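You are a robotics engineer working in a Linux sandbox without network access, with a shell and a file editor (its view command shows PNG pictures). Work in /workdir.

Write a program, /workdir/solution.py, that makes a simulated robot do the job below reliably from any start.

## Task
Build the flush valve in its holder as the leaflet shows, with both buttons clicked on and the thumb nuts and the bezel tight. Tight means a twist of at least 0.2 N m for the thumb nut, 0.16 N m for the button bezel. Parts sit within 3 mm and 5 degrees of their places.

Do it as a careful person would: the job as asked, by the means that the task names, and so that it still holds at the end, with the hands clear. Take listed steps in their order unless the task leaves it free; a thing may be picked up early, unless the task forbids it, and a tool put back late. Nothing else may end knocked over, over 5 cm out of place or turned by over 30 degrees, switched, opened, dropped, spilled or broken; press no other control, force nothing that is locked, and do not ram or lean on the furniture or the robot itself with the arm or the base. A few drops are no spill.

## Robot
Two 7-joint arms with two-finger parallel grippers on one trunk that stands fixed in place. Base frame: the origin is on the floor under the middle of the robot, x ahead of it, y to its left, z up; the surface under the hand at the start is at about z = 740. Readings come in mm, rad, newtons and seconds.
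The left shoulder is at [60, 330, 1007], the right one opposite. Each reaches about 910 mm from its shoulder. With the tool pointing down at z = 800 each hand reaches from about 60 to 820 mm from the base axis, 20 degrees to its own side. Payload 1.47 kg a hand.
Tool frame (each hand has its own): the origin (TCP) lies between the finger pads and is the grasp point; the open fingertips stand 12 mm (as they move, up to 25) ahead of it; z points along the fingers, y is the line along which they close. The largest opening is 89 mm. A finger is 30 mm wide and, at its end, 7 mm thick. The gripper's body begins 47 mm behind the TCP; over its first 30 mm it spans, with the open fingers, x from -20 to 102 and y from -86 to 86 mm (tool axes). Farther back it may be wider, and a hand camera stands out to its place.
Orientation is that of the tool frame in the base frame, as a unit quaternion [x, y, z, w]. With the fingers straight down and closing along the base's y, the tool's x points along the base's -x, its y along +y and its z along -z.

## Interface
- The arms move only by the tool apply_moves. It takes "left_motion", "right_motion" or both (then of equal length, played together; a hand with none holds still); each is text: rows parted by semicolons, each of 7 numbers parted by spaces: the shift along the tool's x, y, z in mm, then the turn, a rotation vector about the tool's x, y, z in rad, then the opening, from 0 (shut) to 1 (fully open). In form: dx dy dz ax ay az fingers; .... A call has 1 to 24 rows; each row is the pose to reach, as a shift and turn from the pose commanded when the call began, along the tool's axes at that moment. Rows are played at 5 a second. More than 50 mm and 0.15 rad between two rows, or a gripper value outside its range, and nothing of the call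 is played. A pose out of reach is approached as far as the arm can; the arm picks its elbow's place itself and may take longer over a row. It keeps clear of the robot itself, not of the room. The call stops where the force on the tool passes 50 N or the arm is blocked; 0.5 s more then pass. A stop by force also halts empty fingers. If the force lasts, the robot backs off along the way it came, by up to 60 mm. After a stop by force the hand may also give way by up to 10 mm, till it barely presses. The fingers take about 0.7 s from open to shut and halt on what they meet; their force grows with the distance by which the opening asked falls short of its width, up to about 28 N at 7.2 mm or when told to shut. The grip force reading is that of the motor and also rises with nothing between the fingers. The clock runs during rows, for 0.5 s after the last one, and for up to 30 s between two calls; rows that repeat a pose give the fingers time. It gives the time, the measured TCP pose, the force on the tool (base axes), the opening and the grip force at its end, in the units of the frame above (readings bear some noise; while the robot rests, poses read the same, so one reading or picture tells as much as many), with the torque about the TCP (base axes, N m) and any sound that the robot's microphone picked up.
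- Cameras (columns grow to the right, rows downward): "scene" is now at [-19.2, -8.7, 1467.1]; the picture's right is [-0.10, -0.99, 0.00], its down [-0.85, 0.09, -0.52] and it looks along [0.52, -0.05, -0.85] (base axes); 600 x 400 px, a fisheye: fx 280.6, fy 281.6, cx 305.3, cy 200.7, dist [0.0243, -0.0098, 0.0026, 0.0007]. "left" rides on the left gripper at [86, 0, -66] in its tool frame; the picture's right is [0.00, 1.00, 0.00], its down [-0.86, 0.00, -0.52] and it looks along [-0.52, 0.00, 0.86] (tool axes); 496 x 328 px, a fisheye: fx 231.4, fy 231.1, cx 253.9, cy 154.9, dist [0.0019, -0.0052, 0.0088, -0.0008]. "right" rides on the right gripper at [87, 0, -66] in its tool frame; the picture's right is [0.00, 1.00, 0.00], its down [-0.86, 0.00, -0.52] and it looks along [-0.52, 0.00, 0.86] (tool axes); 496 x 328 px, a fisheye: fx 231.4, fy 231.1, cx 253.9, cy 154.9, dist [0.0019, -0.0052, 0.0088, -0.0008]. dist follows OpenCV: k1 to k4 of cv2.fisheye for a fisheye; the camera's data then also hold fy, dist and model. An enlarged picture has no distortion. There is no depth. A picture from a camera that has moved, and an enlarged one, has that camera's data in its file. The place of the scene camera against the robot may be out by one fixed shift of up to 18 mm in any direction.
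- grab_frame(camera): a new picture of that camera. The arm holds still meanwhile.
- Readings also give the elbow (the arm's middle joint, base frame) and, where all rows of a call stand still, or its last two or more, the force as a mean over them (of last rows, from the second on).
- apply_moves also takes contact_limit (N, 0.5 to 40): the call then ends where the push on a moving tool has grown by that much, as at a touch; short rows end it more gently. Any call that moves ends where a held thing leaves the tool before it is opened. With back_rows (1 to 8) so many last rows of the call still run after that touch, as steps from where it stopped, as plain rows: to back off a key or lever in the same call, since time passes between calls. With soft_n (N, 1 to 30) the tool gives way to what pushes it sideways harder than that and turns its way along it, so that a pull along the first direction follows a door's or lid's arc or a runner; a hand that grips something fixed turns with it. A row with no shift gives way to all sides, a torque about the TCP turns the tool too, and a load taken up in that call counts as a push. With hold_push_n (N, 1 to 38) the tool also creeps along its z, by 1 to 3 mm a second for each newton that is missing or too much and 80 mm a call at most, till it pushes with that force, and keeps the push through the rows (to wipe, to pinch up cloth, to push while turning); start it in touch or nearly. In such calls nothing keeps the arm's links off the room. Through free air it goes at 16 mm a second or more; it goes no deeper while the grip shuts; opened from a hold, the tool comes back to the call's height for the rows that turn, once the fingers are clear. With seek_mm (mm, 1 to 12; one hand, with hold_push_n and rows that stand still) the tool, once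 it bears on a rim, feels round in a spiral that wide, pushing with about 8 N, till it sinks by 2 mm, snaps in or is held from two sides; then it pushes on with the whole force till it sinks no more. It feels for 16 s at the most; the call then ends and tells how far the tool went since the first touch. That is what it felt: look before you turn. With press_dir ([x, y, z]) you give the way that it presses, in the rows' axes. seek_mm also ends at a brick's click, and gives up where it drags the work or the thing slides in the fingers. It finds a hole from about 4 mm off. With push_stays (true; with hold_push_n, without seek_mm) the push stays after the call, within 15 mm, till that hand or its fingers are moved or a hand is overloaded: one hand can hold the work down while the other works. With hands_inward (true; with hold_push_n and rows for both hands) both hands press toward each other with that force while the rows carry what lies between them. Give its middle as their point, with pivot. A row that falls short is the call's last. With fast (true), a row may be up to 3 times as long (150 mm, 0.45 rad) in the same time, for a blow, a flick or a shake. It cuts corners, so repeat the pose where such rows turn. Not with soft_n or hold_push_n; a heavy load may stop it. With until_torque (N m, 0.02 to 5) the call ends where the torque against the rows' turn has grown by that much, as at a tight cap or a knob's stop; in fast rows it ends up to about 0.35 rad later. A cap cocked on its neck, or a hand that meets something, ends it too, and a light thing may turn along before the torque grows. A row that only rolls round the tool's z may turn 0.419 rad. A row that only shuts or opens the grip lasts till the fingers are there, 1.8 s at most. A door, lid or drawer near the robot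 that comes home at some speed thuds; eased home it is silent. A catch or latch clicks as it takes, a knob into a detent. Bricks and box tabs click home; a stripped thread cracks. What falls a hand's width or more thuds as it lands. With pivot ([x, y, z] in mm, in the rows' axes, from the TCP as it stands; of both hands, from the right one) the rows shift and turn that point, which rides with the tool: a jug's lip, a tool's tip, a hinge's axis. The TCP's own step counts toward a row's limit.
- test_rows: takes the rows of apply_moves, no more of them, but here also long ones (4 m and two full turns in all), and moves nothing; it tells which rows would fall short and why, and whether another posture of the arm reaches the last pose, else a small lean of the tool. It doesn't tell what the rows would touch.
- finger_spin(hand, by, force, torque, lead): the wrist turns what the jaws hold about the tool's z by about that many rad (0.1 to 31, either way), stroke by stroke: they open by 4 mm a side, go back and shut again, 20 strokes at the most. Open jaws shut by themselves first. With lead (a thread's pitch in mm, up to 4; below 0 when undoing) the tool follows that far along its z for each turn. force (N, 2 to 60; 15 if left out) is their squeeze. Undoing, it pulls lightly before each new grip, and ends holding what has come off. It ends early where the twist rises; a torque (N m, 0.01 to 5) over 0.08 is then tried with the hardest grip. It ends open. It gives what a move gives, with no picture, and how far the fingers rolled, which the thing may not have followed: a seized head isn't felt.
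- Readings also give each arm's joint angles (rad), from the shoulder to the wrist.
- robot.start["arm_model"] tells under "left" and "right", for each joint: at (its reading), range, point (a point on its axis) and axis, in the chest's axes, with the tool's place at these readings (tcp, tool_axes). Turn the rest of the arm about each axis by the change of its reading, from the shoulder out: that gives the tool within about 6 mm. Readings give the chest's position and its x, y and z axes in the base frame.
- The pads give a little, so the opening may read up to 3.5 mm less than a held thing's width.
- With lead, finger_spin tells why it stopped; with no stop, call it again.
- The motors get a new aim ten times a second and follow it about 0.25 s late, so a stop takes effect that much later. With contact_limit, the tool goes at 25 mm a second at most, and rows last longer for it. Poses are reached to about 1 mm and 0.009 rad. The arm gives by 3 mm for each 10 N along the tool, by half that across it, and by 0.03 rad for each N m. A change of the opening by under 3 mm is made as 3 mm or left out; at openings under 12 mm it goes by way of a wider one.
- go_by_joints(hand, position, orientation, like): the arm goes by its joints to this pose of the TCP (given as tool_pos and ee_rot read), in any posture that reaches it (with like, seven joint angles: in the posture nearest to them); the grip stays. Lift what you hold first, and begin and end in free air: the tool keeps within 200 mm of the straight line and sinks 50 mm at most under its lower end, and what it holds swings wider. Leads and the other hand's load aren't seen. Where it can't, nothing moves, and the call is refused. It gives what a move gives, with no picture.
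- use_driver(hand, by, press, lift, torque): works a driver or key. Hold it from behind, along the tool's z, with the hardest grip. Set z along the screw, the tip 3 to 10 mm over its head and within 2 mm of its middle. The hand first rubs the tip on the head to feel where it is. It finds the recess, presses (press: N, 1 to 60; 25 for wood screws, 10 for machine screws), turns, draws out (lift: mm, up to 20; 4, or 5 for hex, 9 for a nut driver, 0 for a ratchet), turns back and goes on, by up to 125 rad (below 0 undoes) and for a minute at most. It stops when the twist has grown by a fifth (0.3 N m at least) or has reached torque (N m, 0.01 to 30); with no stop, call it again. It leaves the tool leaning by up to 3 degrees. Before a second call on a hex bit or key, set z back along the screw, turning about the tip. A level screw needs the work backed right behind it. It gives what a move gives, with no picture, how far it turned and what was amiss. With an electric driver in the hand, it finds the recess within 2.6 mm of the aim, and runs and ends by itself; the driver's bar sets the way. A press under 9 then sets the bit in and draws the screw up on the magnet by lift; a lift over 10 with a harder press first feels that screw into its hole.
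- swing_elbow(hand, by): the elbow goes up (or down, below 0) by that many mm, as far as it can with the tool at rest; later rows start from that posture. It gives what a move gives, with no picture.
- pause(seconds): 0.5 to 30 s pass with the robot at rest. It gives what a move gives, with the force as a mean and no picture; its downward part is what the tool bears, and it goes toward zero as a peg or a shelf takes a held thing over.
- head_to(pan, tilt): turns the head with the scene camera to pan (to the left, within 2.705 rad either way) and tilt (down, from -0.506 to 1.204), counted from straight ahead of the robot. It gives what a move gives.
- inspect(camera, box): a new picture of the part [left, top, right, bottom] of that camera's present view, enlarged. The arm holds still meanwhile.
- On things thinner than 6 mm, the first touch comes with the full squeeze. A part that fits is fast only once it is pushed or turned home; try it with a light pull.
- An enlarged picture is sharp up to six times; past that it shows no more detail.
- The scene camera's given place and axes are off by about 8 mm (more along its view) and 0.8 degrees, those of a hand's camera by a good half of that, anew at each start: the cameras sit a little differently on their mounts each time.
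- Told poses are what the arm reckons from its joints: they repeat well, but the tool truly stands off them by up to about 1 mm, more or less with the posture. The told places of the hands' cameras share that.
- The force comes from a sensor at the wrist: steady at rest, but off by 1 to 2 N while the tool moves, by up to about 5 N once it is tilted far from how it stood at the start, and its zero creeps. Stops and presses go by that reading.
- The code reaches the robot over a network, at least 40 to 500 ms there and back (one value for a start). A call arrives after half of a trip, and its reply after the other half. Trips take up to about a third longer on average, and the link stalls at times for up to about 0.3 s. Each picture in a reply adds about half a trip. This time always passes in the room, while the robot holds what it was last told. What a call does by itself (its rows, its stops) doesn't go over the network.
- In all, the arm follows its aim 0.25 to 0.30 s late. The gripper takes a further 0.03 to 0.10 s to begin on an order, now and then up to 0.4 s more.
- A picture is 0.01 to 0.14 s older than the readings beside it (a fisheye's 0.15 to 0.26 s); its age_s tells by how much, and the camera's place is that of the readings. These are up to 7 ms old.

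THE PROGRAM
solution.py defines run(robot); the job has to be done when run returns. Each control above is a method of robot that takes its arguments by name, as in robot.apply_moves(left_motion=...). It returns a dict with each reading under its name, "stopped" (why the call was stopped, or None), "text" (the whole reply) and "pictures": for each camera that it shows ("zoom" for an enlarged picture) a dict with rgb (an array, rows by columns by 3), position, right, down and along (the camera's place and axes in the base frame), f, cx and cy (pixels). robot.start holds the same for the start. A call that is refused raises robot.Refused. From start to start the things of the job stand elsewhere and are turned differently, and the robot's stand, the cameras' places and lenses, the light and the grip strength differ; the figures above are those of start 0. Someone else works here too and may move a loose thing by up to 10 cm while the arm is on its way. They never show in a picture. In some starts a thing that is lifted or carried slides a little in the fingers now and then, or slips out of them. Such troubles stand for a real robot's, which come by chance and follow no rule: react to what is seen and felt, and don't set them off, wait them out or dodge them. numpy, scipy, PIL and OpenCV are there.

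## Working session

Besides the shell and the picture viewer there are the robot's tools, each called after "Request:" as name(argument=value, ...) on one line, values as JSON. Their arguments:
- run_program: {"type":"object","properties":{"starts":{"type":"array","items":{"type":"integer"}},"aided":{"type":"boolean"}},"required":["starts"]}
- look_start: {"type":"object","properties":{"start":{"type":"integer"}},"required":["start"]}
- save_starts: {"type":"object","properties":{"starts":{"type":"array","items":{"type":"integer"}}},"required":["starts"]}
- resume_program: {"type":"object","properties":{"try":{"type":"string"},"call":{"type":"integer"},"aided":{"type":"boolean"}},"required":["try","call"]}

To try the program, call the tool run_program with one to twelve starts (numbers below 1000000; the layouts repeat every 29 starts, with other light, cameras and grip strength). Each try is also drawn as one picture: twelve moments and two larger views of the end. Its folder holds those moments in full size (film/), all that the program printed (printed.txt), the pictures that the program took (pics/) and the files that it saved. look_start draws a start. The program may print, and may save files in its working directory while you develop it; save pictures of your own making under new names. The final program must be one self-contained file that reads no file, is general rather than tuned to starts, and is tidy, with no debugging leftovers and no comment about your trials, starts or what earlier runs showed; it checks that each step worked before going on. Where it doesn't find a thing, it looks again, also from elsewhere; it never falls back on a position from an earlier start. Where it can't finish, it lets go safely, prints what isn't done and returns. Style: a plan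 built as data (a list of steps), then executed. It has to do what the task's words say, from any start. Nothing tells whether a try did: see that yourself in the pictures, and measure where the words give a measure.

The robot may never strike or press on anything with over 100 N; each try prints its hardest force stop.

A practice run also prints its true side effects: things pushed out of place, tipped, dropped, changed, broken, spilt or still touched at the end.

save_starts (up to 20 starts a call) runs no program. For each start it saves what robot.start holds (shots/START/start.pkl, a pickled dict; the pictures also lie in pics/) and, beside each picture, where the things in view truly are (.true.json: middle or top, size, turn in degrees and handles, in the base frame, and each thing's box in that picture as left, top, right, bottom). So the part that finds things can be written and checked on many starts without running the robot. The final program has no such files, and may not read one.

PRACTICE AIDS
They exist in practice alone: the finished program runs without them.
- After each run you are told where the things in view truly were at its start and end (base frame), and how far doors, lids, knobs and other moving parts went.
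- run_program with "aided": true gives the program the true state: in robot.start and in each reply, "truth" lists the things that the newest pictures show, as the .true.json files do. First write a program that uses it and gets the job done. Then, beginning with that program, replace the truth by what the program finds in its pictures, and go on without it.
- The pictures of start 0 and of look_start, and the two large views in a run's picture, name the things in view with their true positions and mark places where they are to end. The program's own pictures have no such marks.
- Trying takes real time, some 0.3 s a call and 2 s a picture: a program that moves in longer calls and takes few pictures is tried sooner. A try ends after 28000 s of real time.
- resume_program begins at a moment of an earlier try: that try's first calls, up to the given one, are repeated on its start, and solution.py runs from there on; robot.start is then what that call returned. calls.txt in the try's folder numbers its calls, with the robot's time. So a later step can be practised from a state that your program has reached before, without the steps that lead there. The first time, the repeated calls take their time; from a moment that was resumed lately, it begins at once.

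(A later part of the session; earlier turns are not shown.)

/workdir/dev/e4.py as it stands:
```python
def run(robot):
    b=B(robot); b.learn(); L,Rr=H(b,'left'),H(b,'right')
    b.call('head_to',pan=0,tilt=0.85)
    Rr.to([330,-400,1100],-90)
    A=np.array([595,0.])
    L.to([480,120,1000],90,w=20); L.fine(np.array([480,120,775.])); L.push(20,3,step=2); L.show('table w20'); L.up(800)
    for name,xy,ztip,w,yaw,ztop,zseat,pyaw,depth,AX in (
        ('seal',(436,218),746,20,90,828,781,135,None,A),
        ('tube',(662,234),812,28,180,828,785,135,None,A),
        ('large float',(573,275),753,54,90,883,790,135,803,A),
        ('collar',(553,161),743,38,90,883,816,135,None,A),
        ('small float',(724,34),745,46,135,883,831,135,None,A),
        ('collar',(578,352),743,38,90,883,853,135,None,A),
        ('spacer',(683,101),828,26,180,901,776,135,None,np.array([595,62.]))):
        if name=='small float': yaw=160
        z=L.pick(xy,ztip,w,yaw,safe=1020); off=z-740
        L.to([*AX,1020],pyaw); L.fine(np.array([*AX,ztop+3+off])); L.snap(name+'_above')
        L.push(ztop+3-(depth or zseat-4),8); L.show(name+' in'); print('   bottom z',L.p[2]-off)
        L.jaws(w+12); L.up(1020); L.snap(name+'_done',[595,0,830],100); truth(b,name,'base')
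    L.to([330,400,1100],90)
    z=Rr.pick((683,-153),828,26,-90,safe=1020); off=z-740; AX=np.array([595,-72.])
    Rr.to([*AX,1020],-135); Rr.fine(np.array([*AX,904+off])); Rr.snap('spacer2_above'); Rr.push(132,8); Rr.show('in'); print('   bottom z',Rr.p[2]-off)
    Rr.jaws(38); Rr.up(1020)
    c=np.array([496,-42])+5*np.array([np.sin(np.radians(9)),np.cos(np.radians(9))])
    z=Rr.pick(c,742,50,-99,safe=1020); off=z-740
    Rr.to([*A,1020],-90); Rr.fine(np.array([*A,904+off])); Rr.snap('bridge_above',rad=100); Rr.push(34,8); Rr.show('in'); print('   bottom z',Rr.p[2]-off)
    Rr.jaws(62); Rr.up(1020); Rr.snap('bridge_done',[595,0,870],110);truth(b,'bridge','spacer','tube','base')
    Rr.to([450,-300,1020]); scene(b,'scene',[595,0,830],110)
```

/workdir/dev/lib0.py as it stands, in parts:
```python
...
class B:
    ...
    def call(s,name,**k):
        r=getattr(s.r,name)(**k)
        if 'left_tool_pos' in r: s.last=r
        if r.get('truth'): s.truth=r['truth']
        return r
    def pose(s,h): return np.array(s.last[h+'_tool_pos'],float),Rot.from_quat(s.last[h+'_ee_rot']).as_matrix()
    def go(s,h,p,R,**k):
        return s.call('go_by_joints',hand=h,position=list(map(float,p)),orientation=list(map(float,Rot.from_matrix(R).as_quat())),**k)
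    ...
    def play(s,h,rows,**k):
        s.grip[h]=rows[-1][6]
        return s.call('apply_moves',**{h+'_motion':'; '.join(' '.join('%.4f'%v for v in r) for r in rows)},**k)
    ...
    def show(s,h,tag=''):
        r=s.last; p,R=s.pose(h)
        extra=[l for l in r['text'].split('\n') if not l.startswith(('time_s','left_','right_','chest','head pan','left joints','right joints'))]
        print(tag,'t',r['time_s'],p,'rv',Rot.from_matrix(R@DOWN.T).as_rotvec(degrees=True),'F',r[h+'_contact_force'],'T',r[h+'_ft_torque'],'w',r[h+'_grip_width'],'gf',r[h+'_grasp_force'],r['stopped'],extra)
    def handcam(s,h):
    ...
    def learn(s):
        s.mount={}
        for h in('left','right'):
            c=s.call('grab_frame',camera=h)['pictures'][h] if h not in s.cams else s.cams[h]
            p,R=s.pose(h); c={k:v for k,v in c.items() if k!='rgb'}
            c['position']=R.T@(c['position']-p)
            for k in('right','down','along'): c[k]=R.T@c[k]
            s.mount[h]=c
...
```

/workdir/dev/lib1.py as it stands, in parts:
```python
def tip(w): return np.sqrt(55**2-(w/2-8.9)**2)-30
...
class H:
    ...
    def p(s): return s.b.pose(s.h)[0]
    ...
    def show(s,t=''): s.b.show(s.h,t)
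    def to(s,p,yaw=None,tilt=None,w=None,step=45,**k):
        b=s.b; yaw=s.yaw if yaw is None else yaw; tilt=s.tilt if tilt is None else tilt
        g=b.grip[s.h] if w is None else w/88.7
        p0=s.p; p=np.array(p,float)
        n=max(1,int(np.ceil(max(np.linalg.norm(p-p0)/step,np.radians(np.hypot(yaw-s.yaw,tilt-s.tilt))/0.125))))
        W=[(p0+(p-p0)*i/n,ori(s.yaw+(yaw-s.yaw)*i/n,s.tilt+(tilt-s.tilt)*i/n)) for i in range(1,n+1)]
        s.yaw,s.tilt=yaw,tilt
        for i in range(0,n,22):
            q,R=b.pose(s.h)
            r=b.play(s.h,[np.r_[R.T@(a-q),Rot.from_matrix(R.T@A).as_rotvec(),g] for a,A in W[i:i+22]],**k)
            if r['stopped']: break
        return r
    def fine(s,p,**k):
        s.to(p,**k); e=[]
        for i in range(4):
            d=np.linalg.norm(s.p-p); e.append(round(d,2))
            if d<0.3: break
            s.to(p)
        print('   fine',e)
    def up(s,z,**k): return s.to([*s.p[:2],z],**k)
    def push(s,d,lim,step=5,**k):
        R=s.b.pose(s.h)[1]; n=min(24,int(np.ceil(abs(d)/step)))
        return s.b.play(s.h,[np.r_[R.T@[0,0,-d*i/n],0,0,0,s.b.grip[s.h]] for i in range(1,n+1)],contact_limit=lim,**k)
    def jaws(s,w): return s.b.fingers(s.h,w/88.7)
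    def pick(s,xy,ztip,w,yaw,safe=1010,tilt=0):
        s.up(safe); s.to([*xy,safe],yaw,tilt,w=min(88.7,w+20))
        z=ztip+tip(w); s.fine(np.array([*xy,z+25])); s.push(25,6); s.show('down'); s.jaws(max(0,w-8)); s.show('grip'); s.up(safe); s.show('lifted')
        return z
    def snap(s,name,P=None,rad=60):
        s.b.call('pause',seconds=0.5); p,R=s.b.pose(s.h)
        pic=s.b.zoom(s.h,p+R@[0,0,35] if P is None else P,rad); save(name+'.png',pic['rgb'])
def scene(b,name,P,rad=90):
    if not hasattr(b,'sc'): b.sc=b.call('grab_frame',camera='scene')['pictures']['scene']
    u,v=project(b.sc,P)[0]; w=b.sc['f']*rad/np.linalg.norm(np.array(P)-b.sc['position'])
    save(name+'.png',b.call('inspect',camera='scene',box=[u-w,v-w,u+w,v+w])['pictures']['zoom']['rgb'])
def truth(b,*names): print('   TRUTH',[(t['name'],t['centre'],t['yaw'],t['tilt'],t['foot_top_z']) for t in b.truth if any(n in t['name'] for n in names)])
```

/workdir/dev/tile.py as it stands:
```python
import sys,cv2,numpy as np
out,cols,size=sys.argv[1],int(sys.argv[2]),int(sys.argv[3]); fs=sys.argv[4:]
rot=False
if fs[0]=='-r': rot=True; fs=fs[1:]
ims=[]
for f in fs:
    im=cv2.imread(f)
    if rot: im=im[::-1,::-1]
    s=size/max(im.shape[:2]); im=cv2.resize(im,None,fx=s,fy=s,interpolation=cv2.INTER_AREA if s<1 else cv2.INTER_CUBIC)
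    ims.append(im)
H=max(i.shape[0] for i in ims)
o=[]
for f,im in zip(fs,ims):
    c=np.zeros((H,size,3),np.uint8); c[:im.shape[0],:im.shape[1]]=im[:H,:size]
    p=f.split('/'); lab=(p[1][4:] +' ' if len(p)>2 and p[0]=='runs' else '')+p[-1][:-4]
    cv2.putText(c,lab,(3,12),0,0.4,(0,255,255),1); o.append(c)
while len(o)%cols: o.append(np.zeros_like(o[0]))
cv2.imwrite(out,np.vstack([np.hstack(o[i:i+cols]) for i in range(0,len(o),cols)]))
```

Request:
run_program(starts=[0], aided=true)

```text
start 0: the program ran to its end; ended at 113 s after 101 calls; force stops 0; side effects: none; picture: runs/009_start0/film.png
truly, at the start (base frame, mm): valve seal middle [436.0, 218.0, 748.0], turned 138.0 degrees; overflow tube middle [662.0, 234.0, 789.0], turned -7.0 degrees; large float middle [573.0, 275.0, 753.0], turned 86.0 degrees; float collar middle [553.0, 161.0, 747.0], turned 123.0 degrees; small float middle [724.0, 34.0, 751.0], turned 97.0 degrees; float collar middle [578.0, 352.0, 747.0], turned 17.0 degrees; column spacer middle [683.0, 101.0, 790.0], turned -64.0 degrees; push rod middle [565.0, -266.0, 763.0], turned -90.0 degrees; column spacer middle [683.0, -153.0, 790.0], turned 174.0 degrees; push rod middle [565.0, -314.0, 763.0], turned -90.0 degrees; valve bridge middle [496.0, -42.0, 755.0], turned -99.0 degrees; thumb nut middle [631.0, -218.0, 747.0], turned -66.0 degrees; thumb nut middle [734.0, -110.0, 747.0], turned -101.0 degrees; small flush button middle [513.0, -218.0, 749.0], turned -94.0 degrees; large flush button middle [497.0, -333.0, 752.0], turned 127.0 degrees; button bezel middle [704.0, -393.0, 756.0], turned 129.0 degrees
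truly, at the end (base frame, mm): valve seal middle [436.0, 218.0, 748.0], turned 138.0 degrees; overflow tube middle [662.0, 234.0, 789.0], turned -7.0 degrees; large float middle [573.0, 275.0, 753.0], turned 86.0 degrees; float collar middle [553.0, 161.0, 747.0], turned 123.0 degrees; small float middle [724.0, 34.0, 751.0], turned 97.0 degrees; float collar middle [578.0, 352.0, 747.0], turned 17.0 degrees; column spacer middle [683.0, 101.0, 790.0], turned -64.0 degrees; push rod middle [565.0, -266.0, 763.0], turned -90.0 degrees; column spacer middle [683.0, -153.0, 790.0], turned 174.0 degrees; push rod middle [565.0, -314.0, 763.0], turned -90.0 degrees; valve bridge middle [496.0, -42.0, 755.0], turned -99.0 degrees; thumb nut middle [631.0, -218.0, 747.0], turned -66.0 degrees; thumb nut middle [734.0, -110.0, 747.0], turned -101.0 degrees; small flush button middle [513.0, -218.0, 749.0], turned -94.0 degrees; large flush button middle [497.0, -333.0, 752.0], turned 127.0 degrees; button bezel middle [704.0, -393.0, 756.0], turned 129.0 degrees
zero
[[0. 0. 0.]
 [0. 0. 0.]
 [0. 0. 0.]]
0.3 x
[[-0.3  0.7  0.4  0.1  0.5  0.3  0.  -0.3  0.   0.3  0.6  0.9  0.2  0.5  0.8  0.1]
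 [ 0.  -0.5 -0.4 -0.4 -0.3 -0.3 -0.3 -0.3 -0.3 -0.3 -0.3 -0.3 -0.1 -0.1 -0.1  0. ]
 [ 0.  -0.5 -0.4 -0.4 -0.5 -0.3 -0.3 -0.3 -0.3 -0.3 -0.3 -0.3 -0.2 -0.3 -0.3 -0.5]]
0.3 y
[[ 0.   0.1  0.2  0.2  0.1  0.1  0.1  0.1  0.1  0.1  0.1  0.1  0.3  0.3  0.3  0.4]
 [-0.4  0.2 -0.1 -0.4  0.3 -0.1 -0.4 -0.7 -0.4 -0.1  0.2  0.5  0.1  0.4  0.7 -0.1]
 [ 0.   0.2  0.2  0.2  0.   0.   0.   0.   0.   0.   0.   0.   0.3  0.3  0.3  0.4]]
1 x
[[-0.3  0.   0.1  0.2  0.   0.1  0.3  0.1  0.3  0.1  0.3  0.1]
 [-0.2 -0.1  0.2 -0.1 -0.1 -0.2  0.   0.2  0.1  0.2  0.   0.3]
 [-0.3 -0.2 -0.6 -0.3 -0.2  0.  -0.1 -0.4 -0.3 -0.1  0.   0. ]]
1 y
[[ 0.1  0.4  0.4 -0.7  0.2  0.4  0.2  0.   0.3 -0.1  0.4  0.2]
 [-0.1  0.  -0.1  0.   0.1 -0.1 -0.2 -0.3  0.1 -0.1  0.1  0. ]
 [-0.1 -0.1 -0.1 -0.2 -0.2  0.  -0.1 -0.1 -0.2 -0.2 -0.2  0. ]]
1 y rep4
[[ 0.   0.   0.2 -0.6 -0.7  0.  -0.1 -0.2  0.1 -0.1 -0.1 -0.1]
 [ 0.  -0.3 -0.2 -0.1  0.  -0.1 -0.1 -0.2 -0.1 -0.1 -0.2 -0.3]
 [-0.1  0.   0.  -0.2 -0.2 -0.1 -0.3 -0.3  0.  -0.2 -0.1 -0.2]]
z
[[ 0.   0.1 -0.2 -0.6  0.1  0.3  0.  -0.1 -0.3  0.1 -0.4 -0.6 -0.7 -0.6]
 [ 0.5  0.4  0.5  0.5  0.5  0.2  0.4  0.3  0.5  0.4  0.3  0.1  0.2  0.1]
 [ 0.4  0.8 -0.1 -0.2 -0.2  0.   0.4  0.3  0.3  0.4  0.4  0.  -0.1 -0.3]]
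z slow
[[ 0.1  1.1  0.8  0.6  0.5  0.7 -0.4  0.3  0.5  0.7  0.6  0.8  0.7]
 [ 0.3  0.3  0.1 -0.3 -0.2 -0.3 -0.1 -0.1  0.1  0.4  0.4  0.4  0.3]
 [ 0.3  0.5  0.6  0.2  0.4  0.9  0.5  0.8  0.9  0.3  0.3  0.4  0.3]]
```

```bash
cd /workdir; python3 - <<'E'
s=open('dev/lib1.py').read()
s=s.replace("""        p0=s.p; p=np.array(p,float)
""","""        p0=s.p; p=np.array(p,float); R=b.pose(s.h)[1]
        s.yaw+=(np.degrees(np.arctan2(-R[0,1],R[1,1]))-s.yaw+180)%360-180; s.tilt=np.degrees(np.arctan2(R[2,0],-R[2,2]))
""").replace("yaw=s.yaw if yaw is None else yaw; tilt=s.tilt if tilt is None else tilt","yaw=s.yaw if yaw is None else yaw; tilt=s.tilt if tilt is None else tilt")
s=s.replace("""        s.to(p,**k); e=[]
        for i in range(4):
            d=np.linalg.norm(s.p-p); e.append(round(d,2))
            if d<0.3: break
            s.to(p)
        print('   fine',e)""","""        p=np.array(p,float); s.to(p+[0,0,4.5],**k); e=[]
        for dz in (3,1.5,0,1.5,0,1.5,0):
            s.to(p+[0,0,dz]); d=np.linalg.norm((s.p-p)[:2]); e.append(round(float(d),2))
            if d<0.35 and dz==0: break
        print('   fine',e)""")
s=s.replace("""    def pick(s,xy,ztip,w,yaw,safe=1010,tilt=0):
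        s.up(safe); s.to([*xy,safe],yaw,tilt,w=min(88.7,w+20))
""","""    def pick(s,xy,ztip,w,yaw,safe=1010,tilt=0,name=None):
        s.up(safe); s.to([*xy,safe],yaw,tilt,w=min(88.7,w+20))
        while name:
            s.up(ztip+tip(w)+70); s.b.call('grab_frame',camera=s.h)
            c=min([t['centre'][:2] for t in s.b.truth if name in t['name'] and t['foot_top_z'][0]<750],key=lambda c:np.hypot(c[0]-xy[0],c[1]-xy[1]))
            if np.hypot(c[0]-xy[0],c[1]-xy[1])<2: break
            print('MOVED',c); xy=c; s.up(safe); s.to([*xy,safe])
""").replace("s.push(25,6); s.show('down'); s.jaws(max(0,w-8)); s.show('grip'); s.up(safe); s.show('lifted')","s.push(25,6); s.jaws(max(0,w-8)); s.show('grip'); z=s.p[2]; s.up(safe)")
open('dev/lib1.py','w').write(s)
s=open('dev/lib0.py').read()
s=s.replace("r['stopped'],extra)","(r['stopped'] or '')[:18],[e for e in extra if not e.startswith('stopped')])")
open('dev/lib0.py','w').write(s)
s=open('dev/e4.py').read()
s=s.replace("""    L.to([480,120,1000],90,w=20); L.fine(np.array([480,120,775.])); L.push(20,3,step=2); L.show('table w20'); L.up(800)\n""","")
s=s.replace("z=L.pick(xy,ztip,w,yaw,safe=1020)","z=L.pick(xy,ztip,w,yaw,safe=1020 if name in('tube','spacer') else 970,name=name)").replace("L.to([*AX,1020],pyaw)","L.to([*AX,L.p[2]],pyaw)")
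s=s.replace("""        L.jaws(w+12); L.up(1020);""","""        if name in('seal','tube','spacer'):
            for i in range(30):
                if L.p[2]-off<zseat+1.5: break
                L.to(L.p-[0,0,3]); L.show('   step'); 
                if L.b.last['left_contact_force'][2]>22: break
        L.jaws(w+12); L.up(970);""")
open('dev/e4.py','w').write(s)
E
cat dev/lib0.py dev/lib1.py dev/e4.py > solution.py
```

```text
(no output)
```

Request:
run_program(starts=[0], aided=true)

```text
start 0: the program ran to its end; ended at 354 s after 272 calls; force stops 1, the hardest at 84 N; side effects: none; picture: runs/010_start0/film.png
truly, at the start (base frame, mm): valve seal middle [436.0, 218.0, 748.0], turned 138.0 degrees; overflow tube middle [662.0, 234.0, 789.0], turned -7.0 degrees; large float middle [573.0, 275.0, 753.0], turned 86.0 degrees; float collar middle [553.0, 161.0, 747.0], turned 123.0 degrees; small float middle [724.0, 34.0, 751.0], turned 97.0 degrees; float collar middle [578.0, 352.0, 747.0], turned 17.0 degrees; column spacer middle [683.0, 101.0, 790.0], turned -64.0 degrees; push rod middle [565.0, -266.0, 763.0], turned -90.0 degrees; column spacer middle [683.0, -153.0, 790.0], turned 174.0 degrees; push rod middle [565.0, -314.0, 763.0], turned -90.0 degrees; valve bridge middle [496.0, -42.0, 755.0], turned -99.0 degrees; thumb nut middle [631.0, -218.0, 747.0], turned -66.0 degrees; thumb nut middle [734.0, -110.0, 747.0], turned -101.0 degrees; small flush button middle [513.0, -218.0, 749.0], turned -94.0 degrees; large flush button middle [497.0, -333.0, 752.0], turned 127.0 degrees; button bezel middle [704.0, -393.0, 756.0], turned 129.0 degrees
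truly, at the end (base frame, mm): valve seal middle [593.0, -1.0, 829.0], turned -148.0 degrees; overflow tube middle [658.0, 307.0, 789.0], turned -8.0 degrees; large float middle [586.0, -5.0, 836.0], turned 155.0 degrees; float collar middle [596.0, 191.0, 747.0], turned 29.0 degrees; small float middle [724.0, 34.0, 751.0], turned 97.0 degrees; float collar middle [459.0, -118.0, 747.0], turned 104.0 degrees; column spacer middle [595.0, 62.0, 826.0], turned -109.0 degrees; push rod middle [565.0, -266.0, 763.0], turned -90.0 degrees; column spacer middle [596.0, -72.0, 826.0], turned 130.0 degrees; push rod middle [565.0, -314.0, 763.0], turned -90.0 degrees; valve bridge middle [596.0, -5.0, 891.0], turned -90.0 degrees; thumb nut middle [631.0, -218.0, 747.0], turned -66.0 degrees; thumb nut middle [734.0, -110.0, 747.0], turned -101.0 degrees; small flush button middle [513.0, -218.0, 749.0], turned -94.0 degrees; large flush button middle [497.0, -333.0, 752.0], turned 127.0 degrees; button bezel middle [704.0, -393.0, 756.0], turned 129.0 degrees
 gf 0.0  ['stops so far: 1, the hardest at 84 N']
   bottom z 826.9
   TRUTH [('small float', [724.0, 34.0, 751.0], 97.0, 0, [740.0, 762.0])]
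   fine [0.42, 0.67, 0.45, 0.64, 0.85, 0.81, 0.42]
grip t 218.8 [577.7 351.4 767.7] rv [ 0.13 -0.51 90.  ] F [0.2, 0.0, 0.2] T [-0.02, 0.03, -0.01] w 36.7 gf 21.9  ['stops so far: 1, the hardest at 84 N']
   fine [0.51, 0.14, 0.1]
collar in t 231.5 [595.5  -0.1 883.4] rv [ -0.44  -0.15 134.97] F [0.4, -0.5, 1.2] T [0.02, -0.04, -0.01] w 36.7 gf 21.4 stopped in row 8 ( ['stops so far: 1, the hardest at 84 N']
   bottom z 855.6999999999999
   TRUTH [('float collar', [596.0, 191.0, 747.0], 29.0, 180, [740.0, 755.0]), ('float collar', [460.0, -126.0, 752.0], 92.0, 17, [737.0, 768.0]), ('valve base', [595.0, -5.0, 822.0], -90.0, 0, [744.0, 901.0])]
   fine [0.42, 0.36, 0.7, 0.7, 0.32]
grip t 251.8 [682.3 100.3 853. ] rv [ -0.54   0.   179.88] F [-0.4, -0.3, 0.3] T [0.03, -0.06, -0.01] w 25.6 gf 27.6  ['stops so far: 1, the hardest at 84 N']
   fine [0.36, 0.45, 0.92, 0.32, 0.45, 0.71, 0.73]
spacer in t 271.1 [595.4  60.5 888.9] rv [ -0.15  -0.58 134.82] F [-1.6, 0.9, 6.5] T [-0.01, 0.09, -0.02] w 25.6 gf 27.1  ['stops so far: 1, the hardest at 84 N']
   bottom z 775.9
   TRUTH [('column spacer', [595.0, 62.0, 826.0], -109.0, 0, [776.0, 876.0]), ('column spacer', [683.0, -153.0, 790.0], 174.0, 0, [740.0, 840.0])]
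   fine [0.73, 0.5, 0.76, 0.81, 0.85, 0.72, 0.85]
grip t 296.3 [ 682.5 -152.9  853.3] rv [ -0.    -0.13 -90.  ] F [-0.3, 0.0, 0.2] T [0.0, -0.06, 0.0] w 25.6 gf 27.3  ['stops so far: 1, the hardest at 84 N']
   fine [0.28, 0.58, 0.6, 0.61, 0.63, 0.61, 0.32]
in t 315.5 [595.  -71.3 888.9] rv [   0.44    0.29 -134.82] F [-1.4, -0.5, 5.4] T [0.01, 0.04, 0.01] w 25.6 gf 26.9  ['stops so far: 1, the hardest at 84 N']
   bottom z 775.6
   fine [1.23, 0.92, 0.5, 0.99, 0.83, 0.9, 0.74]
grip t 332.9 [496.4 -36.7 786.1] rv [ -0.26   0.13 -98.76] F [-0.2, 0.1, 0.2] T [-0.01, -0.04, 0.0] w 48.1 gf 19.2  ['stops so far: 1, the hardest at 84 N']
   fine [0.3, 0.51, 1.1, 0.36, 0.32]
in t 346.4 [595.8   0.1 921.4] rv [ -0.    -0.13 -90.32] F [-2.2, -1.0, 6.3] T [-0.05, 0.09, -0.04] w 48.1 gf 19.2  ['stops so far: 1, the hardest at 84 N']
   bottom z 875.3
   TRUTH [('overflow tube', [658.0, 307.0, 789.0], -8.0, 0, [740.0, 838.0]), ('column spacer', [595.0, 62.0, 826.0], -109.0, 0, [776.0, 876.0]), ('column spacer', [596.0, -72.0, 826.0], 130.0, 0, [776.0, 876.0]), ('valve bridge', [596.0, -5.0, 891.0], -90.0, 0, [876.0, 907.0])]
```

```bash
cd /workdir; sed -e 's/np.float64//g' runs/010_start0/printed.txt | cut -c1-230 | head -44; D=runs/010_start0; python3 dev/tile.py pics/t1.png 4 300 $D/seal_*.png $D/tube_*.png $D/spacer_above.png $D/bridge*.png $D/scene.png
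```

```text
   fine [1.03, 0.64, 0.78, 0.92, 0.95, 0.57, 0.22]
grip t 22.8 [436.2 218.4 770.9] rv [-0.13 -0.13 89.6 ] F [0.0, -0.1, 0.5] T [0.0, 0.0, 0.01] w 20.0 gf 28.2  []
   fine [0.89, 0.67, 0.58, 0.6, 0.4, 0.28, 0.3]
seal in t 38.3 [595.4   0.1 854.8] rv [ -0.15   0.29 134.97] F [0.5, -0.5, -1.0] T [0.04, 0.04, 0.0] w 20.0 gf 28.0 stopped in row 4 ( []
   bottom z 823.9
   step t 39.3 [595.5  -0.  854.8] rv [  0.    -0.44 134.97] F [-0.1, 0.9, 3.1] T [-0.08, 0.04, -0.02] w 20.0 gf 27.6  []
   step t 40.2 [595.6  -0.1 854.7] rv [ -0.15  -0.44 134.97] F [-0.9, 1.8, 6.8] T [-0.03, 0.07, -0.01] w 20.0 gf 28.3  []
   step t 41.2 [596.3  -0.3 854.2] rv [ -0.44   0.44 134.97] F [-2.4, 0.6, 9.9] T [0.05, 0.03, -0.01] w 20.0 gf 28.2  []
   step t 42.2 [596.4  -0.5 854.2] rv [  0.     0.29 134.97] F [-4.7, 2.1, 14.0] T [0.05, 0.12, -0.02] w 20.0 gf 27.9  []
   step t 43.1 [596.4  -0.5 853.9] rv [  0.     0.29 134.97] F [-6.9, 3.5, 18.0] T [0.08, 0.18, -0.02] w 20.0 gf 27.7  []
   step t 44.1 [596.7  -0.9 853.1] rv [  0.    -0.15 135.23] F [-8.6, 4.2, 21.5] T [0.08, 0.18, -0.01] w 20.0 gf 28.0  []
   step t 45.1 [596.5  -0.8 851.3] rv [ -0.29  -0.29 135.23] F [-8.7, 5.1, 23.6] T [0.1, 0.19, 0.0] w 20.0 gf 27.8  []
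   TRUTH [('valve seal', [597.0, 0.0, 829.0], -176.0, 4, [818.0, 840.0]), ('valve base', [596.0, -5.0, 822.0], -90.0, 0, [744.0, 901.0])]
   fine [0.51, 0.54, 0.4, 0.32, 0.0]
grip t 66.1 [662.  233.8 836.6] rv [  0.18   0.36 180.  ] F [0.2, -0.1, 0.4] T [0.0, 0.03, -0.01] w 20.0 gf 0.0  []
   fine [0.72, 0.73, 1.14, 0.76, 0.78, 0.73, 0.72]
tube in t 84.2 [595.2  -0.1 877.7] rv [  0.     0.15 134.97] F [-0.5, -0.3, 1.4] T [0.03, -0.08, 0.0] w 20.0 gf 0.1  []
   bottom z 781.1
   TRUTH [('overflow tube', [658.0, 307.0, 789.0], -8.0, 0, [740.0, 838.0])]
   fine [0.22, 0.3, 0.2]
grip t 101.2 [572.8 274.4 775.8] rv [ 0.38  0.25 90.  ] F [-0.1, 0.0, 0.6] T [0.0, -0.03, -0.01] w 54.0 gf 27.5  []
   fine [0.41, 0.5, 0.78, 0.78, 0.58, 0.67, 0.61]
large float in t 118.8 [595.1   0.5 860.2] rv [  0.29   0.   135.33] F [-0.3, 0.5, 1.2] T [-0.04, -0.04, 0.0] w 54.0 gf 27.1 stopped in row 15  []
   bottom z 824.4000000000001
   TRUTH [('large float', [595.0, 1.0, 837.0], 131.0, 1, [824.0, 851.0]), ('valve base', [596.0, -5.0, 822.0], -90.0, 0, [744.0, 901.0])]
   fine [0.54, 0.41, 0.89, 0.85, 0.54, 0.41, 0.45]
grip t 139.4 [553.  161.6 767.5] rv [ 0.25 -0.25 89.84] F [-0.6, -0.3, 0.3] T [0.03, -0.08, 0.0] w 38.0 gf 27.6  []
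   fine [0.32, 0.22, 1.3, 1.6, 0.7, 0.14, 0.22]
collar in t 156.2 [595.9  -0.6 877.5] rv [ -0.29   0.15 134.97] F [-0.6, 0.2, 1.2] T [-0.06, -0.06, -0.02] w 38.0 gf 27.2 stopped in row 10  []
   bottom z 850.0
   TRUTH [('float collar', [596.0, 0.0, 858.0], 168.0, 0, [850.0, 865.0]), ('float collar', [578.0, 352.0, 747.0], 17.0, 0, [740.0, 755.0]), ('valve base', [596.0, -5.0, 822.0], -90.0, 0, [744.0, 901.0])]
   fine [2.08, 2.3, 2.33, 2.55, 2.12, 2.13, 2.0]
grip t 178.2 [722.1  33.8 793. ] rv [ -0.49   0.33 160.3 ] F [0.1, -0.1, 0.5] T [0.02, 0.02, -0.01] w 38.0 gf 0.0  []
   fine [0.36, 0.51, 0.81, 0.51, 0.45, 1.1, 0.3]
small float in t 195.8 [595.3   0.5 879.9] rv [  0.29   0.   135.18] F [0.1, -0.1, 0.6] T [0.0, 0.01, -0.01] w 37.6 gf 0.0  ['stops so far: 1, the hardest at 84 N']
   bottom z 826.9
   TRUTH [('small float', [724.0, 34.0, 751.0], 97.0, 0, [740.0, 762.0])]
   fine [0.42, 0.67, 0.45, 0.64, 0.85, 0.81, 0.42]
grip t 218.8 [577.7 351.4 767.7] rv [ 0.13 -0.51 90.  ] F [0.2, 0.0, 0.2] T [-0.02, 0.03, -0.01] w 36.7 gf 21.9  ['stops so far: 1, the hardest at 84 N']
   fine [0.51, 0.14, 0.1]
collar in t 231.5 [595.5  -0.1 883.4] rv [ -0.44  -0.15 134.97] F [0.4, -0.5, 1.2] T [0.02, -0.04, -0.01] w 36.7 gf 21.4 stopped in row 8 ( ['stops so far: 1, the hardest at 84 N']
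   bottom z 855.6999999999999
   TRUTH [('float collar', [596.0, 191.0, 747.0], 29.0, 180, [740.0, 755.0]), ('float collar', [460.0, -126.0, 752.0], 92.0, 17, [737.0, 768.0]), ('valve base', [595.0, -5.0, 822.0], -90.0, 0, [744.0, 901.0])]
   fine [0.42, 0.36, 0.7, 0.7, 0.32]
```

View /workdir/pics/t1.png

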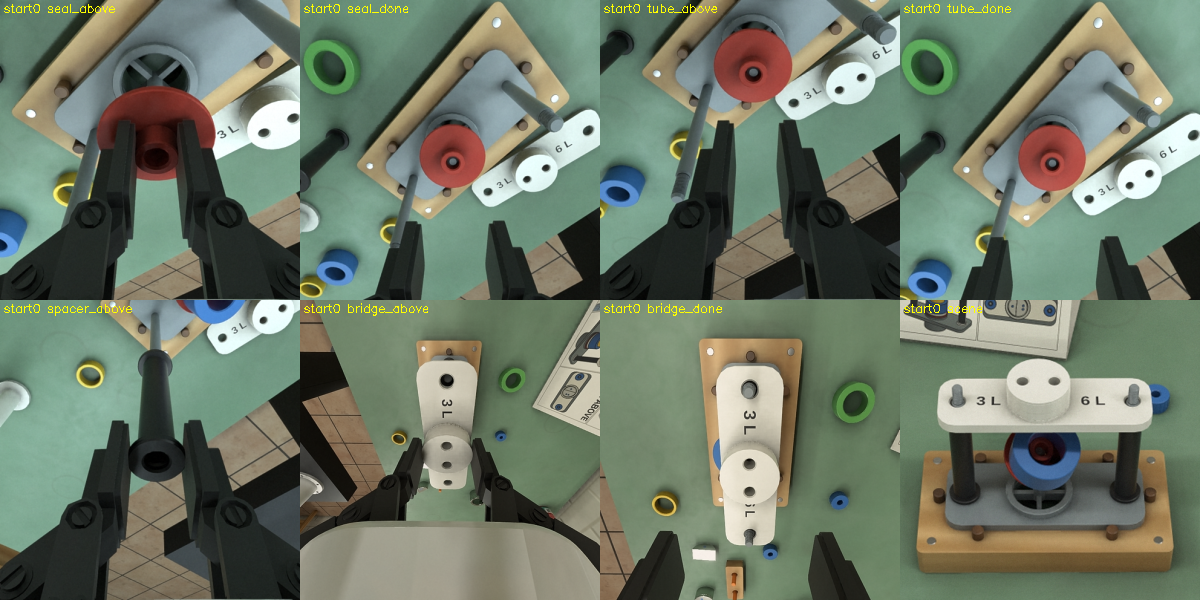

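```bash
cd /workdir; cat > dev/e6.py <<'E'
def run(robot):
    b=B(robot); b.learn(); L,Rr=H(b,'left'),H(b,'right')
    b.call('head_to',pan=0,tilt=0.85)
    Rr.to([330,-400,1100],-90)
    def showoff(A,name,xy,ztip,w,yaw,rad=35,ahead=25):
        A.up(1000); A.to([*xy,1000],yaw,0,w=w+20); z=ztip+tip(w); A.to([*xy,z+20]); A.push(20,6); A.jaws(w-8); A.show(name)
        if A.w<w-6: A.up(1000); return False
        A.up(1020); q=b.last[A.h+'_joint angles']; p0,R0=b.pose(A.h)
        P=np.array([330,60*A.sg,1150.])
        for zz in ((-0.62,-0.45,0.64),(-0.5,-0.6,0.62),(-0.3,-0.8,0.5)):
            zz=np.array(zz)*[1,A.sg,1]; zz/=np.linalg.norm(zz); x=np.cross(zz,[0,0,1.]); x/=np.linalg.norm(x); x=np.cross(x,zz)
            try: b.go(A.h,P,np.c_[x,np.cross(zz,x),zz]); break
            except robot.Refused as e: print(e)
        b.call('pause',seconds=1); scene(b,'u_'+name,P+zz*ahead,rad)
        b.go(A.h,p0,R0,like=q); A.to([*xy,z+10]); A.push(14,4); A.jaws(w+15); A.up(1000); return True
    showoff(L,'seal',(436,218),746,20,90)
    if not showoff(L,'tube',(662,234),812,28,180,ahead=95):
        b.call('grab_frame',camera='left'); c=[t['centre'][:2] for t in b.truth if 'tube' in t['name']][0]; showoff(L,'tube',c,812,28,180,ahead=95)
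    L.to([330,400,1100],90)
    showoff(Rr,'bridge',(497,-37),742,50,-99,60)
    showoff(Rr,'lbut',(497+2,-333-1.5),743,42,-233)
    showoff(Rr,'bezel',(704,-393),750,57,-90,40)
    showoff(Rr,'nut',(631,-218),743,26,-90)
    Rr.to([470,-40,900],-180,50); Rr.snap('pin',[595,0,815],25); Rr.snap('col',[595,-72,890],20)
E
cat dev/lib0.py dev/lib1.py dev/e6.py > solution.py
```

```text
(no output)
```

Request:
run_program(starts=[0], aided=true)

```text
start 0: the program ran to its end; ended at 152 s after 105 calls; force stops 0; side effects: none; picture: runs/011_start0/film.png
truly, at the start (base frame, mm): valve seal middle [436.0, 218.0, 748.0], turned 138.0 degrees; overflow tube middle [662.0, 234.0, 789.0], turned -7.0 degrees; large float middle [573.0, 275.0, 753.0], turned 86.0 degrees; float collar middle [553.0, 161.0, 747.0], turned 123.0 degrees; small float middle [724.0, 34.0, 751.0], turned 97.0 degrees; float collar middle [578.0, 352.0, 747.0], turned 17.0 degrees; column spacer middle [683.0, 101.0, 790.0], turned -64.0 degrees; push rod middle [565.0, -266.0, 763.0], turned -90.0 degrees; column spacer middle [683.0, -153.0, 790.0], turned 174.0 degrees; push rod middle [565.0, -314.0, 763.0], turned -90.0 degrees; valve bridge middle [496.0, -42.0, 755.0], turned -99.0 degrees; thumb nut middle [631.0, -218.0, 747.0], turned -66.0 degrees; thumb nut middle [734.0, -110.0, 747.0], turned -101.0 degrees; small flush button middle [513.0, -218.0, 749.0], turned -94.0 degrees; large flush button middle [497.0, -333.0, 752.0], turned 127.0 degrees; button bezel middle [704.0, -393.0, 756.0], turned 129.0 degrees
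truly, at the end (base frame, mm): valve seal middle [436.0, 217.0, 748.0], turned 138.0 degrees; overflow tube middle [662.0, 235.0, 789.0], turned -7.0 degrees; large float middle [573.0, 275.0, 753.0], turned 86.0 degrees; float collar middle [553.0, 161.0, 747.0], turned 123.0 degrees; small float middle [724.0, 34.0, 751.0], turned 97.0 degrees; float collar middle [578.0, 352.0, 747.0], turned 17.0 degrees; column spacer middle [683.0, 101.0, 790.0], turned -64.0 degrees; push rod middle [565.0, -266.0, 763.0], turned -90.0 degrees; column spacer middle [683.0, -153.0, 790.0], turned 174.0 degrees; push rod middle [565.0, -314.0, 763.0], turned -90.0 degrees; valve bridge middle [499.0, -40.0, 755.0], turned -95.0 degrees; thumb nut middle [632.0, -217.0, 747.0], turned -67.0 degrees; thumb nut middle [734.0, -110.0, 747.0], turned -101.0 degrees; small flush button middle [513.0, -218.0, 749.0], turned -94.0 degrees; large flush button middle [498.0, -332.0, 752.0], turned 127.0 degrees; button bezel middle [704.0, -393.0, 756.0], turned 129.0 degrees
seal t 14.4 [436.7 218.5 771.2] rv [-0.25 -0.25 90.  ] F [0.4, 0.2, 0.5] T [-0.04, 0.04, -0.01] w 20.0 gf 27.7  []
it found no way there; nothing moved
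it found no way there; nothing moved
it found no way there; nothing moved
tube t 36.5 [662.5 233.5 836.5] rv [ -0.18  -0.54 179.77] F [0.2, 0.1, 0.3] T [-0.02, 0.02, -0.01] w 27.5 gf 27.9  []
it found no way there; nothing moved
it found no way there; nothing moved
it found no way there; nothing moved
bridge t 61.8 [504.1 -37.7 789.6] rv [  2.08  -0.65 -99.16] F [-2.0, -1.9, 9.4] T [-0.05, -0.21, 0.02] w 48.1 gf 21.7  []
it found no way there; nothing moved
it found no way there; nothing moved
it found no way there; nothing moved
lbut t 85.6 [ 497.6 -335.4  766.3] rv [  0.14   0.14 127.02] F [0.1, -0.1, 0.1] T [0.0, 0.0, 0.0] w 41.9 gf 27.6  []
it found no way there; nothing moved
it found no way there; nothing moved
it found no way there; nothing moved
bezel t 109.3 [ 705.  -393.2  771.7] rv [  0.25  -0.13 -90.16] F [-0.1, 0.0, 0.0] T [-0.02, -0.01, -0.01] w 56.9 gf 27.7  []
it found no way there; nothing moved
it found no way there; nothing moved
it found no way there; nothing moved
nut t 131.8 [ 631.2 -218.5  768.2] rv [ -0.    -0.   -90.16] F [-0.4, 0.0, 0.0] T [-0.01, -0.06, 0.0] w 25.6 gf 27.5  []
it found no way there; nothing moved
it found no way there; nothing moved
it found no way there; nothing moved
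```

```bash
cd /workdir; python3 - <<'E'
s=open('dev/e6.py').read()
a=s.index("        P=np.array([330"); e=s.index("        b.go(A.h,p0,R0,like=q)")
s=s[:a]+"""        O=Rr if A is L else L; qo=b.last[O.h+'_joint angles']; po,Ro=b.pose(O.h)
        def face(sg,x): zz=np.array([0.25*sg*A.sg,-sg,0.]); zz/=np.linalg.norm(zz); x=np.array(x,float); return np.c_[x,np.cross(zz,x),zz]
        zz=np.array([0.35,-A.sg,0.]); zz/=np.linalg.norm(zz); x=np.array([0,0,1.]); P=np.array([560,0,1120.])
        b.go(A.h,P-zz*ahead,np.c_[x,np.cross(zz,x),zz])
        zo=zz*[1,-1,1]; R=np.c_[x,np.cross(zo,x),zo]
        b.go(O.h,P-zo*100-[0,0,50],R); O.snap('u_'+name,P,rad)
        b.go(O.h,po,Ro,like=qo)
"""+s[e:]
s=s.replace("A.to([*xy,z+20]); A.push","A.to([*xy,z+40]); A.to([*xy,z+20]); A.push")
open('dev/e6.py','w').write(s)
E
cat dev/lib0.py dev/lib1.py dev/e6.py > solution.py;  D=runs/011_start0; python3 dev/tile.py pics/t1.png 2 400 -r $D/pin.png $D/col.png
```

```text
(no output)
```

Request:
run_program(starts=[0], aided=true)

```text
start 0: the program ran to its end; ended at 228 s after 110 calls; force stops 0; side effects: none; picture: runs/012_start0/film.png
truly, at the start (base frame, mm): valve seal middle [436.0, 218.0, 748.0], turned 138.0 degrees; overflow tube middle [662.0, 234.0, 789.0], turned -7.0 degrees; large float middle [573.0, 275.0, 753.0], turned 86.0 degrees; float collar middle [553.0, 161.0, 747.0], turned 123.0 degrees; small float middle [724.0, 34.0, 751.0], turned 97.0 degrees; float collar middle [578.0, 352.0, 747.0], turned 17.0 degrees; column spacer middle [683.0, 101.0, 790.0], turned -64.0 degrees; push rod middle [565.0, -266.0, 763.0], turned -90.0 degrees; column spacer middle [683.0, -153.0, 790.0], turned 174.0 degrees; push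 rod middle [565.0, -314.0, 763.0], turned -90.0 degrees; valve bridge middle [496.0, -42.0, 755.0], turned -99.0 degrees; thumb nut middle [631.0, -218.0, 747.0], turned -66.0 degrees; thumb nut middle [734.0, -110.0, 747.0], turned -101.0 degrees; small flush button middle [513.0, -218.0, 749.0], turned -94.0 degrees; large flush button middle [497.0, -333.0, 752.0], turned 127.0 degrees; button bezel middle [704.0, -393.0, 756.0], turned 129.0 degrees
truly, at the end (base frame, mm): valve seal middle [437.0, 218.0, 748.0], turned 138.0 degrees; overflow tube middle [662.0, 234.0, 789.0], turned -7.0 degrees; large float middle [573.0, 275.0, 753.0], turned 86.0 degrees; float collar middle [553.0, 161.0, 747.0], turned 123.0 degrees; small float middle [724.0, 34.0, 751.0], turned 97.0 degrees; float collar middle [578.0, 352.0, 747.0], turned 17.0 degrees; column spacer middle [683.0, 101.0, 790.0], turned -64.0 degrees; push rod middle [565.0, -266.0, 763.0], turned -90.0 degrees; column spacer middle [683.0, -153.0, 790.0], turned 174.0 degrees; push rod middle [565.0, -314.0, 763.0], turned -90.0 degrees; valve bridge middle [495.0, -42.0, 755.0], turned -98.0 degrees; thumb nut middle [630.0, -217.0, 747.0], turned -66.0 degrees; thumb nut middle [734.0, -110.0, 747.0], turned -101.0 degrees; small flush button middle [513.0, -218.0, 749.0], turned -94.0 degrees; large flush button middle [498.0, -332.0, 752.0], turned 128.0 degrees; button bezel middle [706.0, -395.0, 756.0], turned 129.0 degrees
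seal t 15.4 [435.4 218.  771. ] rv [ 0.  0. 90.] F [-0.1, 0.1, 0.1] T [-0.03, -0.02, 0.0] w 20.0 gf 27.9  []
tube t 48.4 [662.3 233.8 835.3] rv [  0.36   0.18 179.77] F [0.0, 0.2, 0.7] T [-0.04, -0.01, 0.0] w 27.5 gf 27.1  []
bridge t 86.7 [500.5 -37.4 785.3] rv [  1.17  -0.39 -99.65] F [-0.5, -0.2, 2.8] T [0.03, -0.09, 0.02] w 48.1 gf 19.4  []
lbut t 120.0 [ 498.5 -333.8  767. ] rv [ -0.43   0.   127.43] F [-0.1, -0.2, 0.2] T [0.02, -0.03, 0.0] w 41.9 gf 27.3  []
bezel t 159.1 [ 703.5 -392.3  771.9] rv [  0.13  -0.13 -90.08] F [-0.3, 0.0, 0.0] T [-0.01, -0.05, -0.01] w 56.3 gf 27.5  []
nut t 197.4 [ 630.8 -218.   768.5] rv [  0.13  -0.   -90.16] F [-0.1, 0.1, 0.0] T [-0.02, -0.02, 0.0] w 25.6 gf 27.6  []
```

```bash
cd /workdir; D=runs/012_start0; python3 dev/tile.py pics/t1.png 4 340 -r $D/u_*.png $D/pin.png $D/col.png
```

```text
(no output)
```

View /workdir/pics/t1.png

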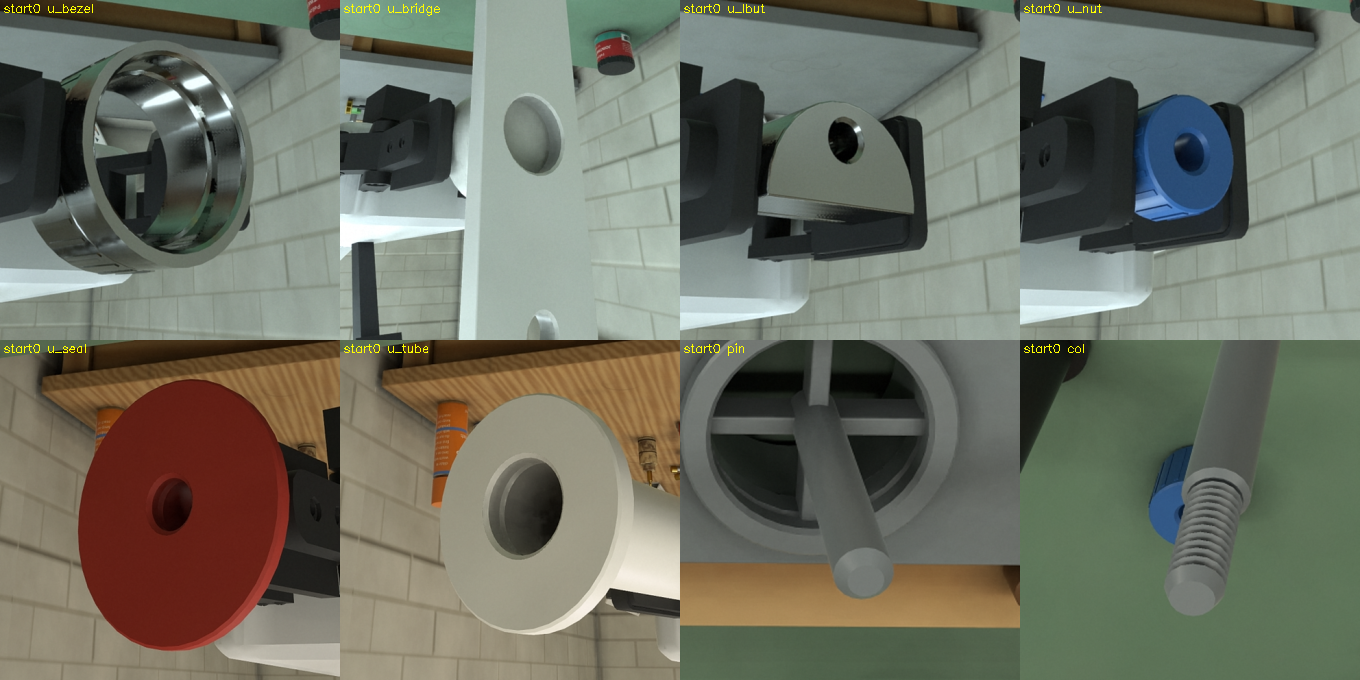

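```bash
cd /workdir; sed -n 20,40p runs/010_start0/calls.txt | tr '\n' ';'; cat > dev/e7.py <<'E'
def run(robot):
    b=B(robot); b.learn(); L,Rr=H(b,'left'),H(b,'right'); b.grip['left']=12/88.7
    L.show('start')
    still=[np.r_[0,0,0,0,0,0,b.grip['left']]]*10
    L.push(12,3,step=1); L.show('touch')
    for F in (4,8,12,16,20,25,30,35):
        b.play('left',still,hold_push_n=F,soft_n=1); L.show(F)
        if L.p[2]<815: break
    L.snap('a'); L.jaws(32); L.up(970); L.snap('b',[595,0,800],60); truth(b,'seal','base')
E
cat dev/lib0.py dev/lib1.py dev/e7.py > solution.py
```

```text
20 29.2 s apply_moves;21 30.2 s apply_moves;22 31.2 s apply_moves;23 32.1 s apply_moves;24 33.1 s apply_moves;25 34.1 s apply_moves;26 35.0 s apply_moves;27 36.3 s pause;28 36.5 s inspect;29 38.3 s apply_moves;30 39.3 s apply_moves;31 40.2 s apply_moves;32 41.2 s apply_moves;33 42.2 s apply_moves;34 43.1 s apply_moves;35 44.1 s apply_moves;36 45.1 s apply_moves;37 46.7 s apply_moves;38 48.1 s apply_moves;39 49.3 s pause;40 49.6 s inspect;
```

Request:
resume_program(try="010_start0", call=28, aided=true)

```text
start 0: the program ran to its end; ended at 63 s after 15 calls; force stops 0; side effects: none; picture: runs/013_start0/film.png
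truly, at the start (base frame, mm): valve seal middle [436.0, 218.0, 748.0], turned 138.0 degrees; overflow tube middle [662.0, 234.0, 789.0], turned -7.0 degrees; large float middle [573.0, 275.0, 753.0], turned 86.0 degrees; float collar middle [553.0, 161.0, 747.0], turned 123.0 degrees; small float middle [724.0, 34.0, 751.0], turned 97.0 degrees; float collar middle [578.0, 352.0, 747.0], turned 17.0 degrees; column spacer middle [683.0, 101.0, 790.0], turned -64.0 degrees; push rod middle [565.0, -266.0, 763.0], turned -90.0 degrees; column spacer middle [683.0, -153.0, 790.0], turned 174.0 degrees; push rod middle [565.0, -314.0, 763.0], turned -90.0 degrees; valve bridge middle [496.0, -42.0, 755.0], turned -99.0 degrees; thumb nut middle [631.0, -218.0, 747.0], turned -66.0 degrees; thumb nut middle [734.0, -110.0, 747.0], turned -101.0 degrees; small flush button middle [513.0, -218.0, 749.0], turned -94.0 degrees; large flush button middle [497.0, -333.0, 752.0], turned 127.0 degrees; button bezel middle [704.0, -393.0, 756.0], turned 129.0 degrees
truly, at the end (base frame, mm): valve seal middle [596.0, 0.0, 791.0], turned -177.0 degrees; overflow tube middle [662.0, 234.0, 789.0], turned -7.0 degrees; large float middle [573.0, 275.0, 753.0], turned 86.0 degrees; float collar middle [553.0, 161.0, 747.0], turned 123.0 degrees; small float middle [724.0, 34.0, 751.0], turned 97.0 degrees; float collar middle [578.0, 352.0, 747.0], turned 17.0 degrees; column spacer middle [683.0, 101.0, 790.0], turned -64.0 degrees; push rod middle [565.0, -266.0, 763.0], turned -90.0 degrees; column spacer middle [683.0, -153.0, 790.0], turned 174.0 degrees; push rod middle [565.0, -314.0, 763.0], turned -90.0 degrees; valve bridge middle [496.0, -42.0, 755.0], turned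 -99.0 degrees; thumb nut middle [631.0, -218.0, 747.0], turned -66.0 degrees; thumb nut middle [734.0, -110.0, 747.0], turned -101.0 degrees; small flush button middle [513.0, -218.0, 749.0], turned -94.0 degrees; large flush button middle [497.0, -333.0, 752.0], turned 127.0 degrees; button bezel middle [704.0, -393.0, 756.0], turned 129.0 degrees
start t 36.5 [594.6   0.  861.8] rv [  0.     0.15 134.97] F [0.4, 0.4, 0.2] T [-0.06, 0.05, -0.01] w 20.0 gf 27.8  ['1.91 times; it has an f, cx and cy of its own']
touch t 39.6 [594.9  -0.1 858.5] rv [  0.     0.15 134.97] F [0.8, 0.2, 0.6] T [-0.06, 0.09, 0.01] w 20.0 gf 27.1 stopped in row 7 ( []
4 t 42.4 [595.6  -0.1 857.4] rv [  0.     0.15 134.97] F [-0.7, 0.5, 4.2] T [-0.05, 0.05, 0.01] w 20.0 gf 27.6  []
8 t 45.1 [595.8  -0.4 856.1] rv [ -0.44  -0.15 134.97] F [-0.8, 0.0, 7.1] T [-0.04, -0.04, -0.01] w 20.0 gf 27.6  []
12 t 47.9 [595.5  -0.5 854. ] rv [ -0.73  -0.29 134.97] F [-1.2, 0.5, 11.1] T [0.01, -0.03, -0.01] w 20.0 gf 27.4  []
16 t 50.7 [595.5  -0.2 851.4] rv [ -1.17  -0.15 134.97] F [-0.9, 0.2, 15.6] T [-0.02, 0.01, -0.01] w 20.0 gf 28.5  []
20 t 53.5 [595.4  -0.4 841. ] rv [ -1.31  -0.15 134.97] F [0.3, -0.2, 15.5] T [0.01, 0.02, 0.0] w 20.0 gf 28.5  []
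25 t 56.2 [595.4  -0.3 814.4] rv [ -1.31  -0.15 134.97] F [-0.4, -0.1, 15.5] T [0.04, -0.03, 0.0] w 20.0 gf 27.8  []
   TRUTH [('valve seal', [596.0, 0.0, 791.0], -177.0, 1, [783.0, 800.0])]
```

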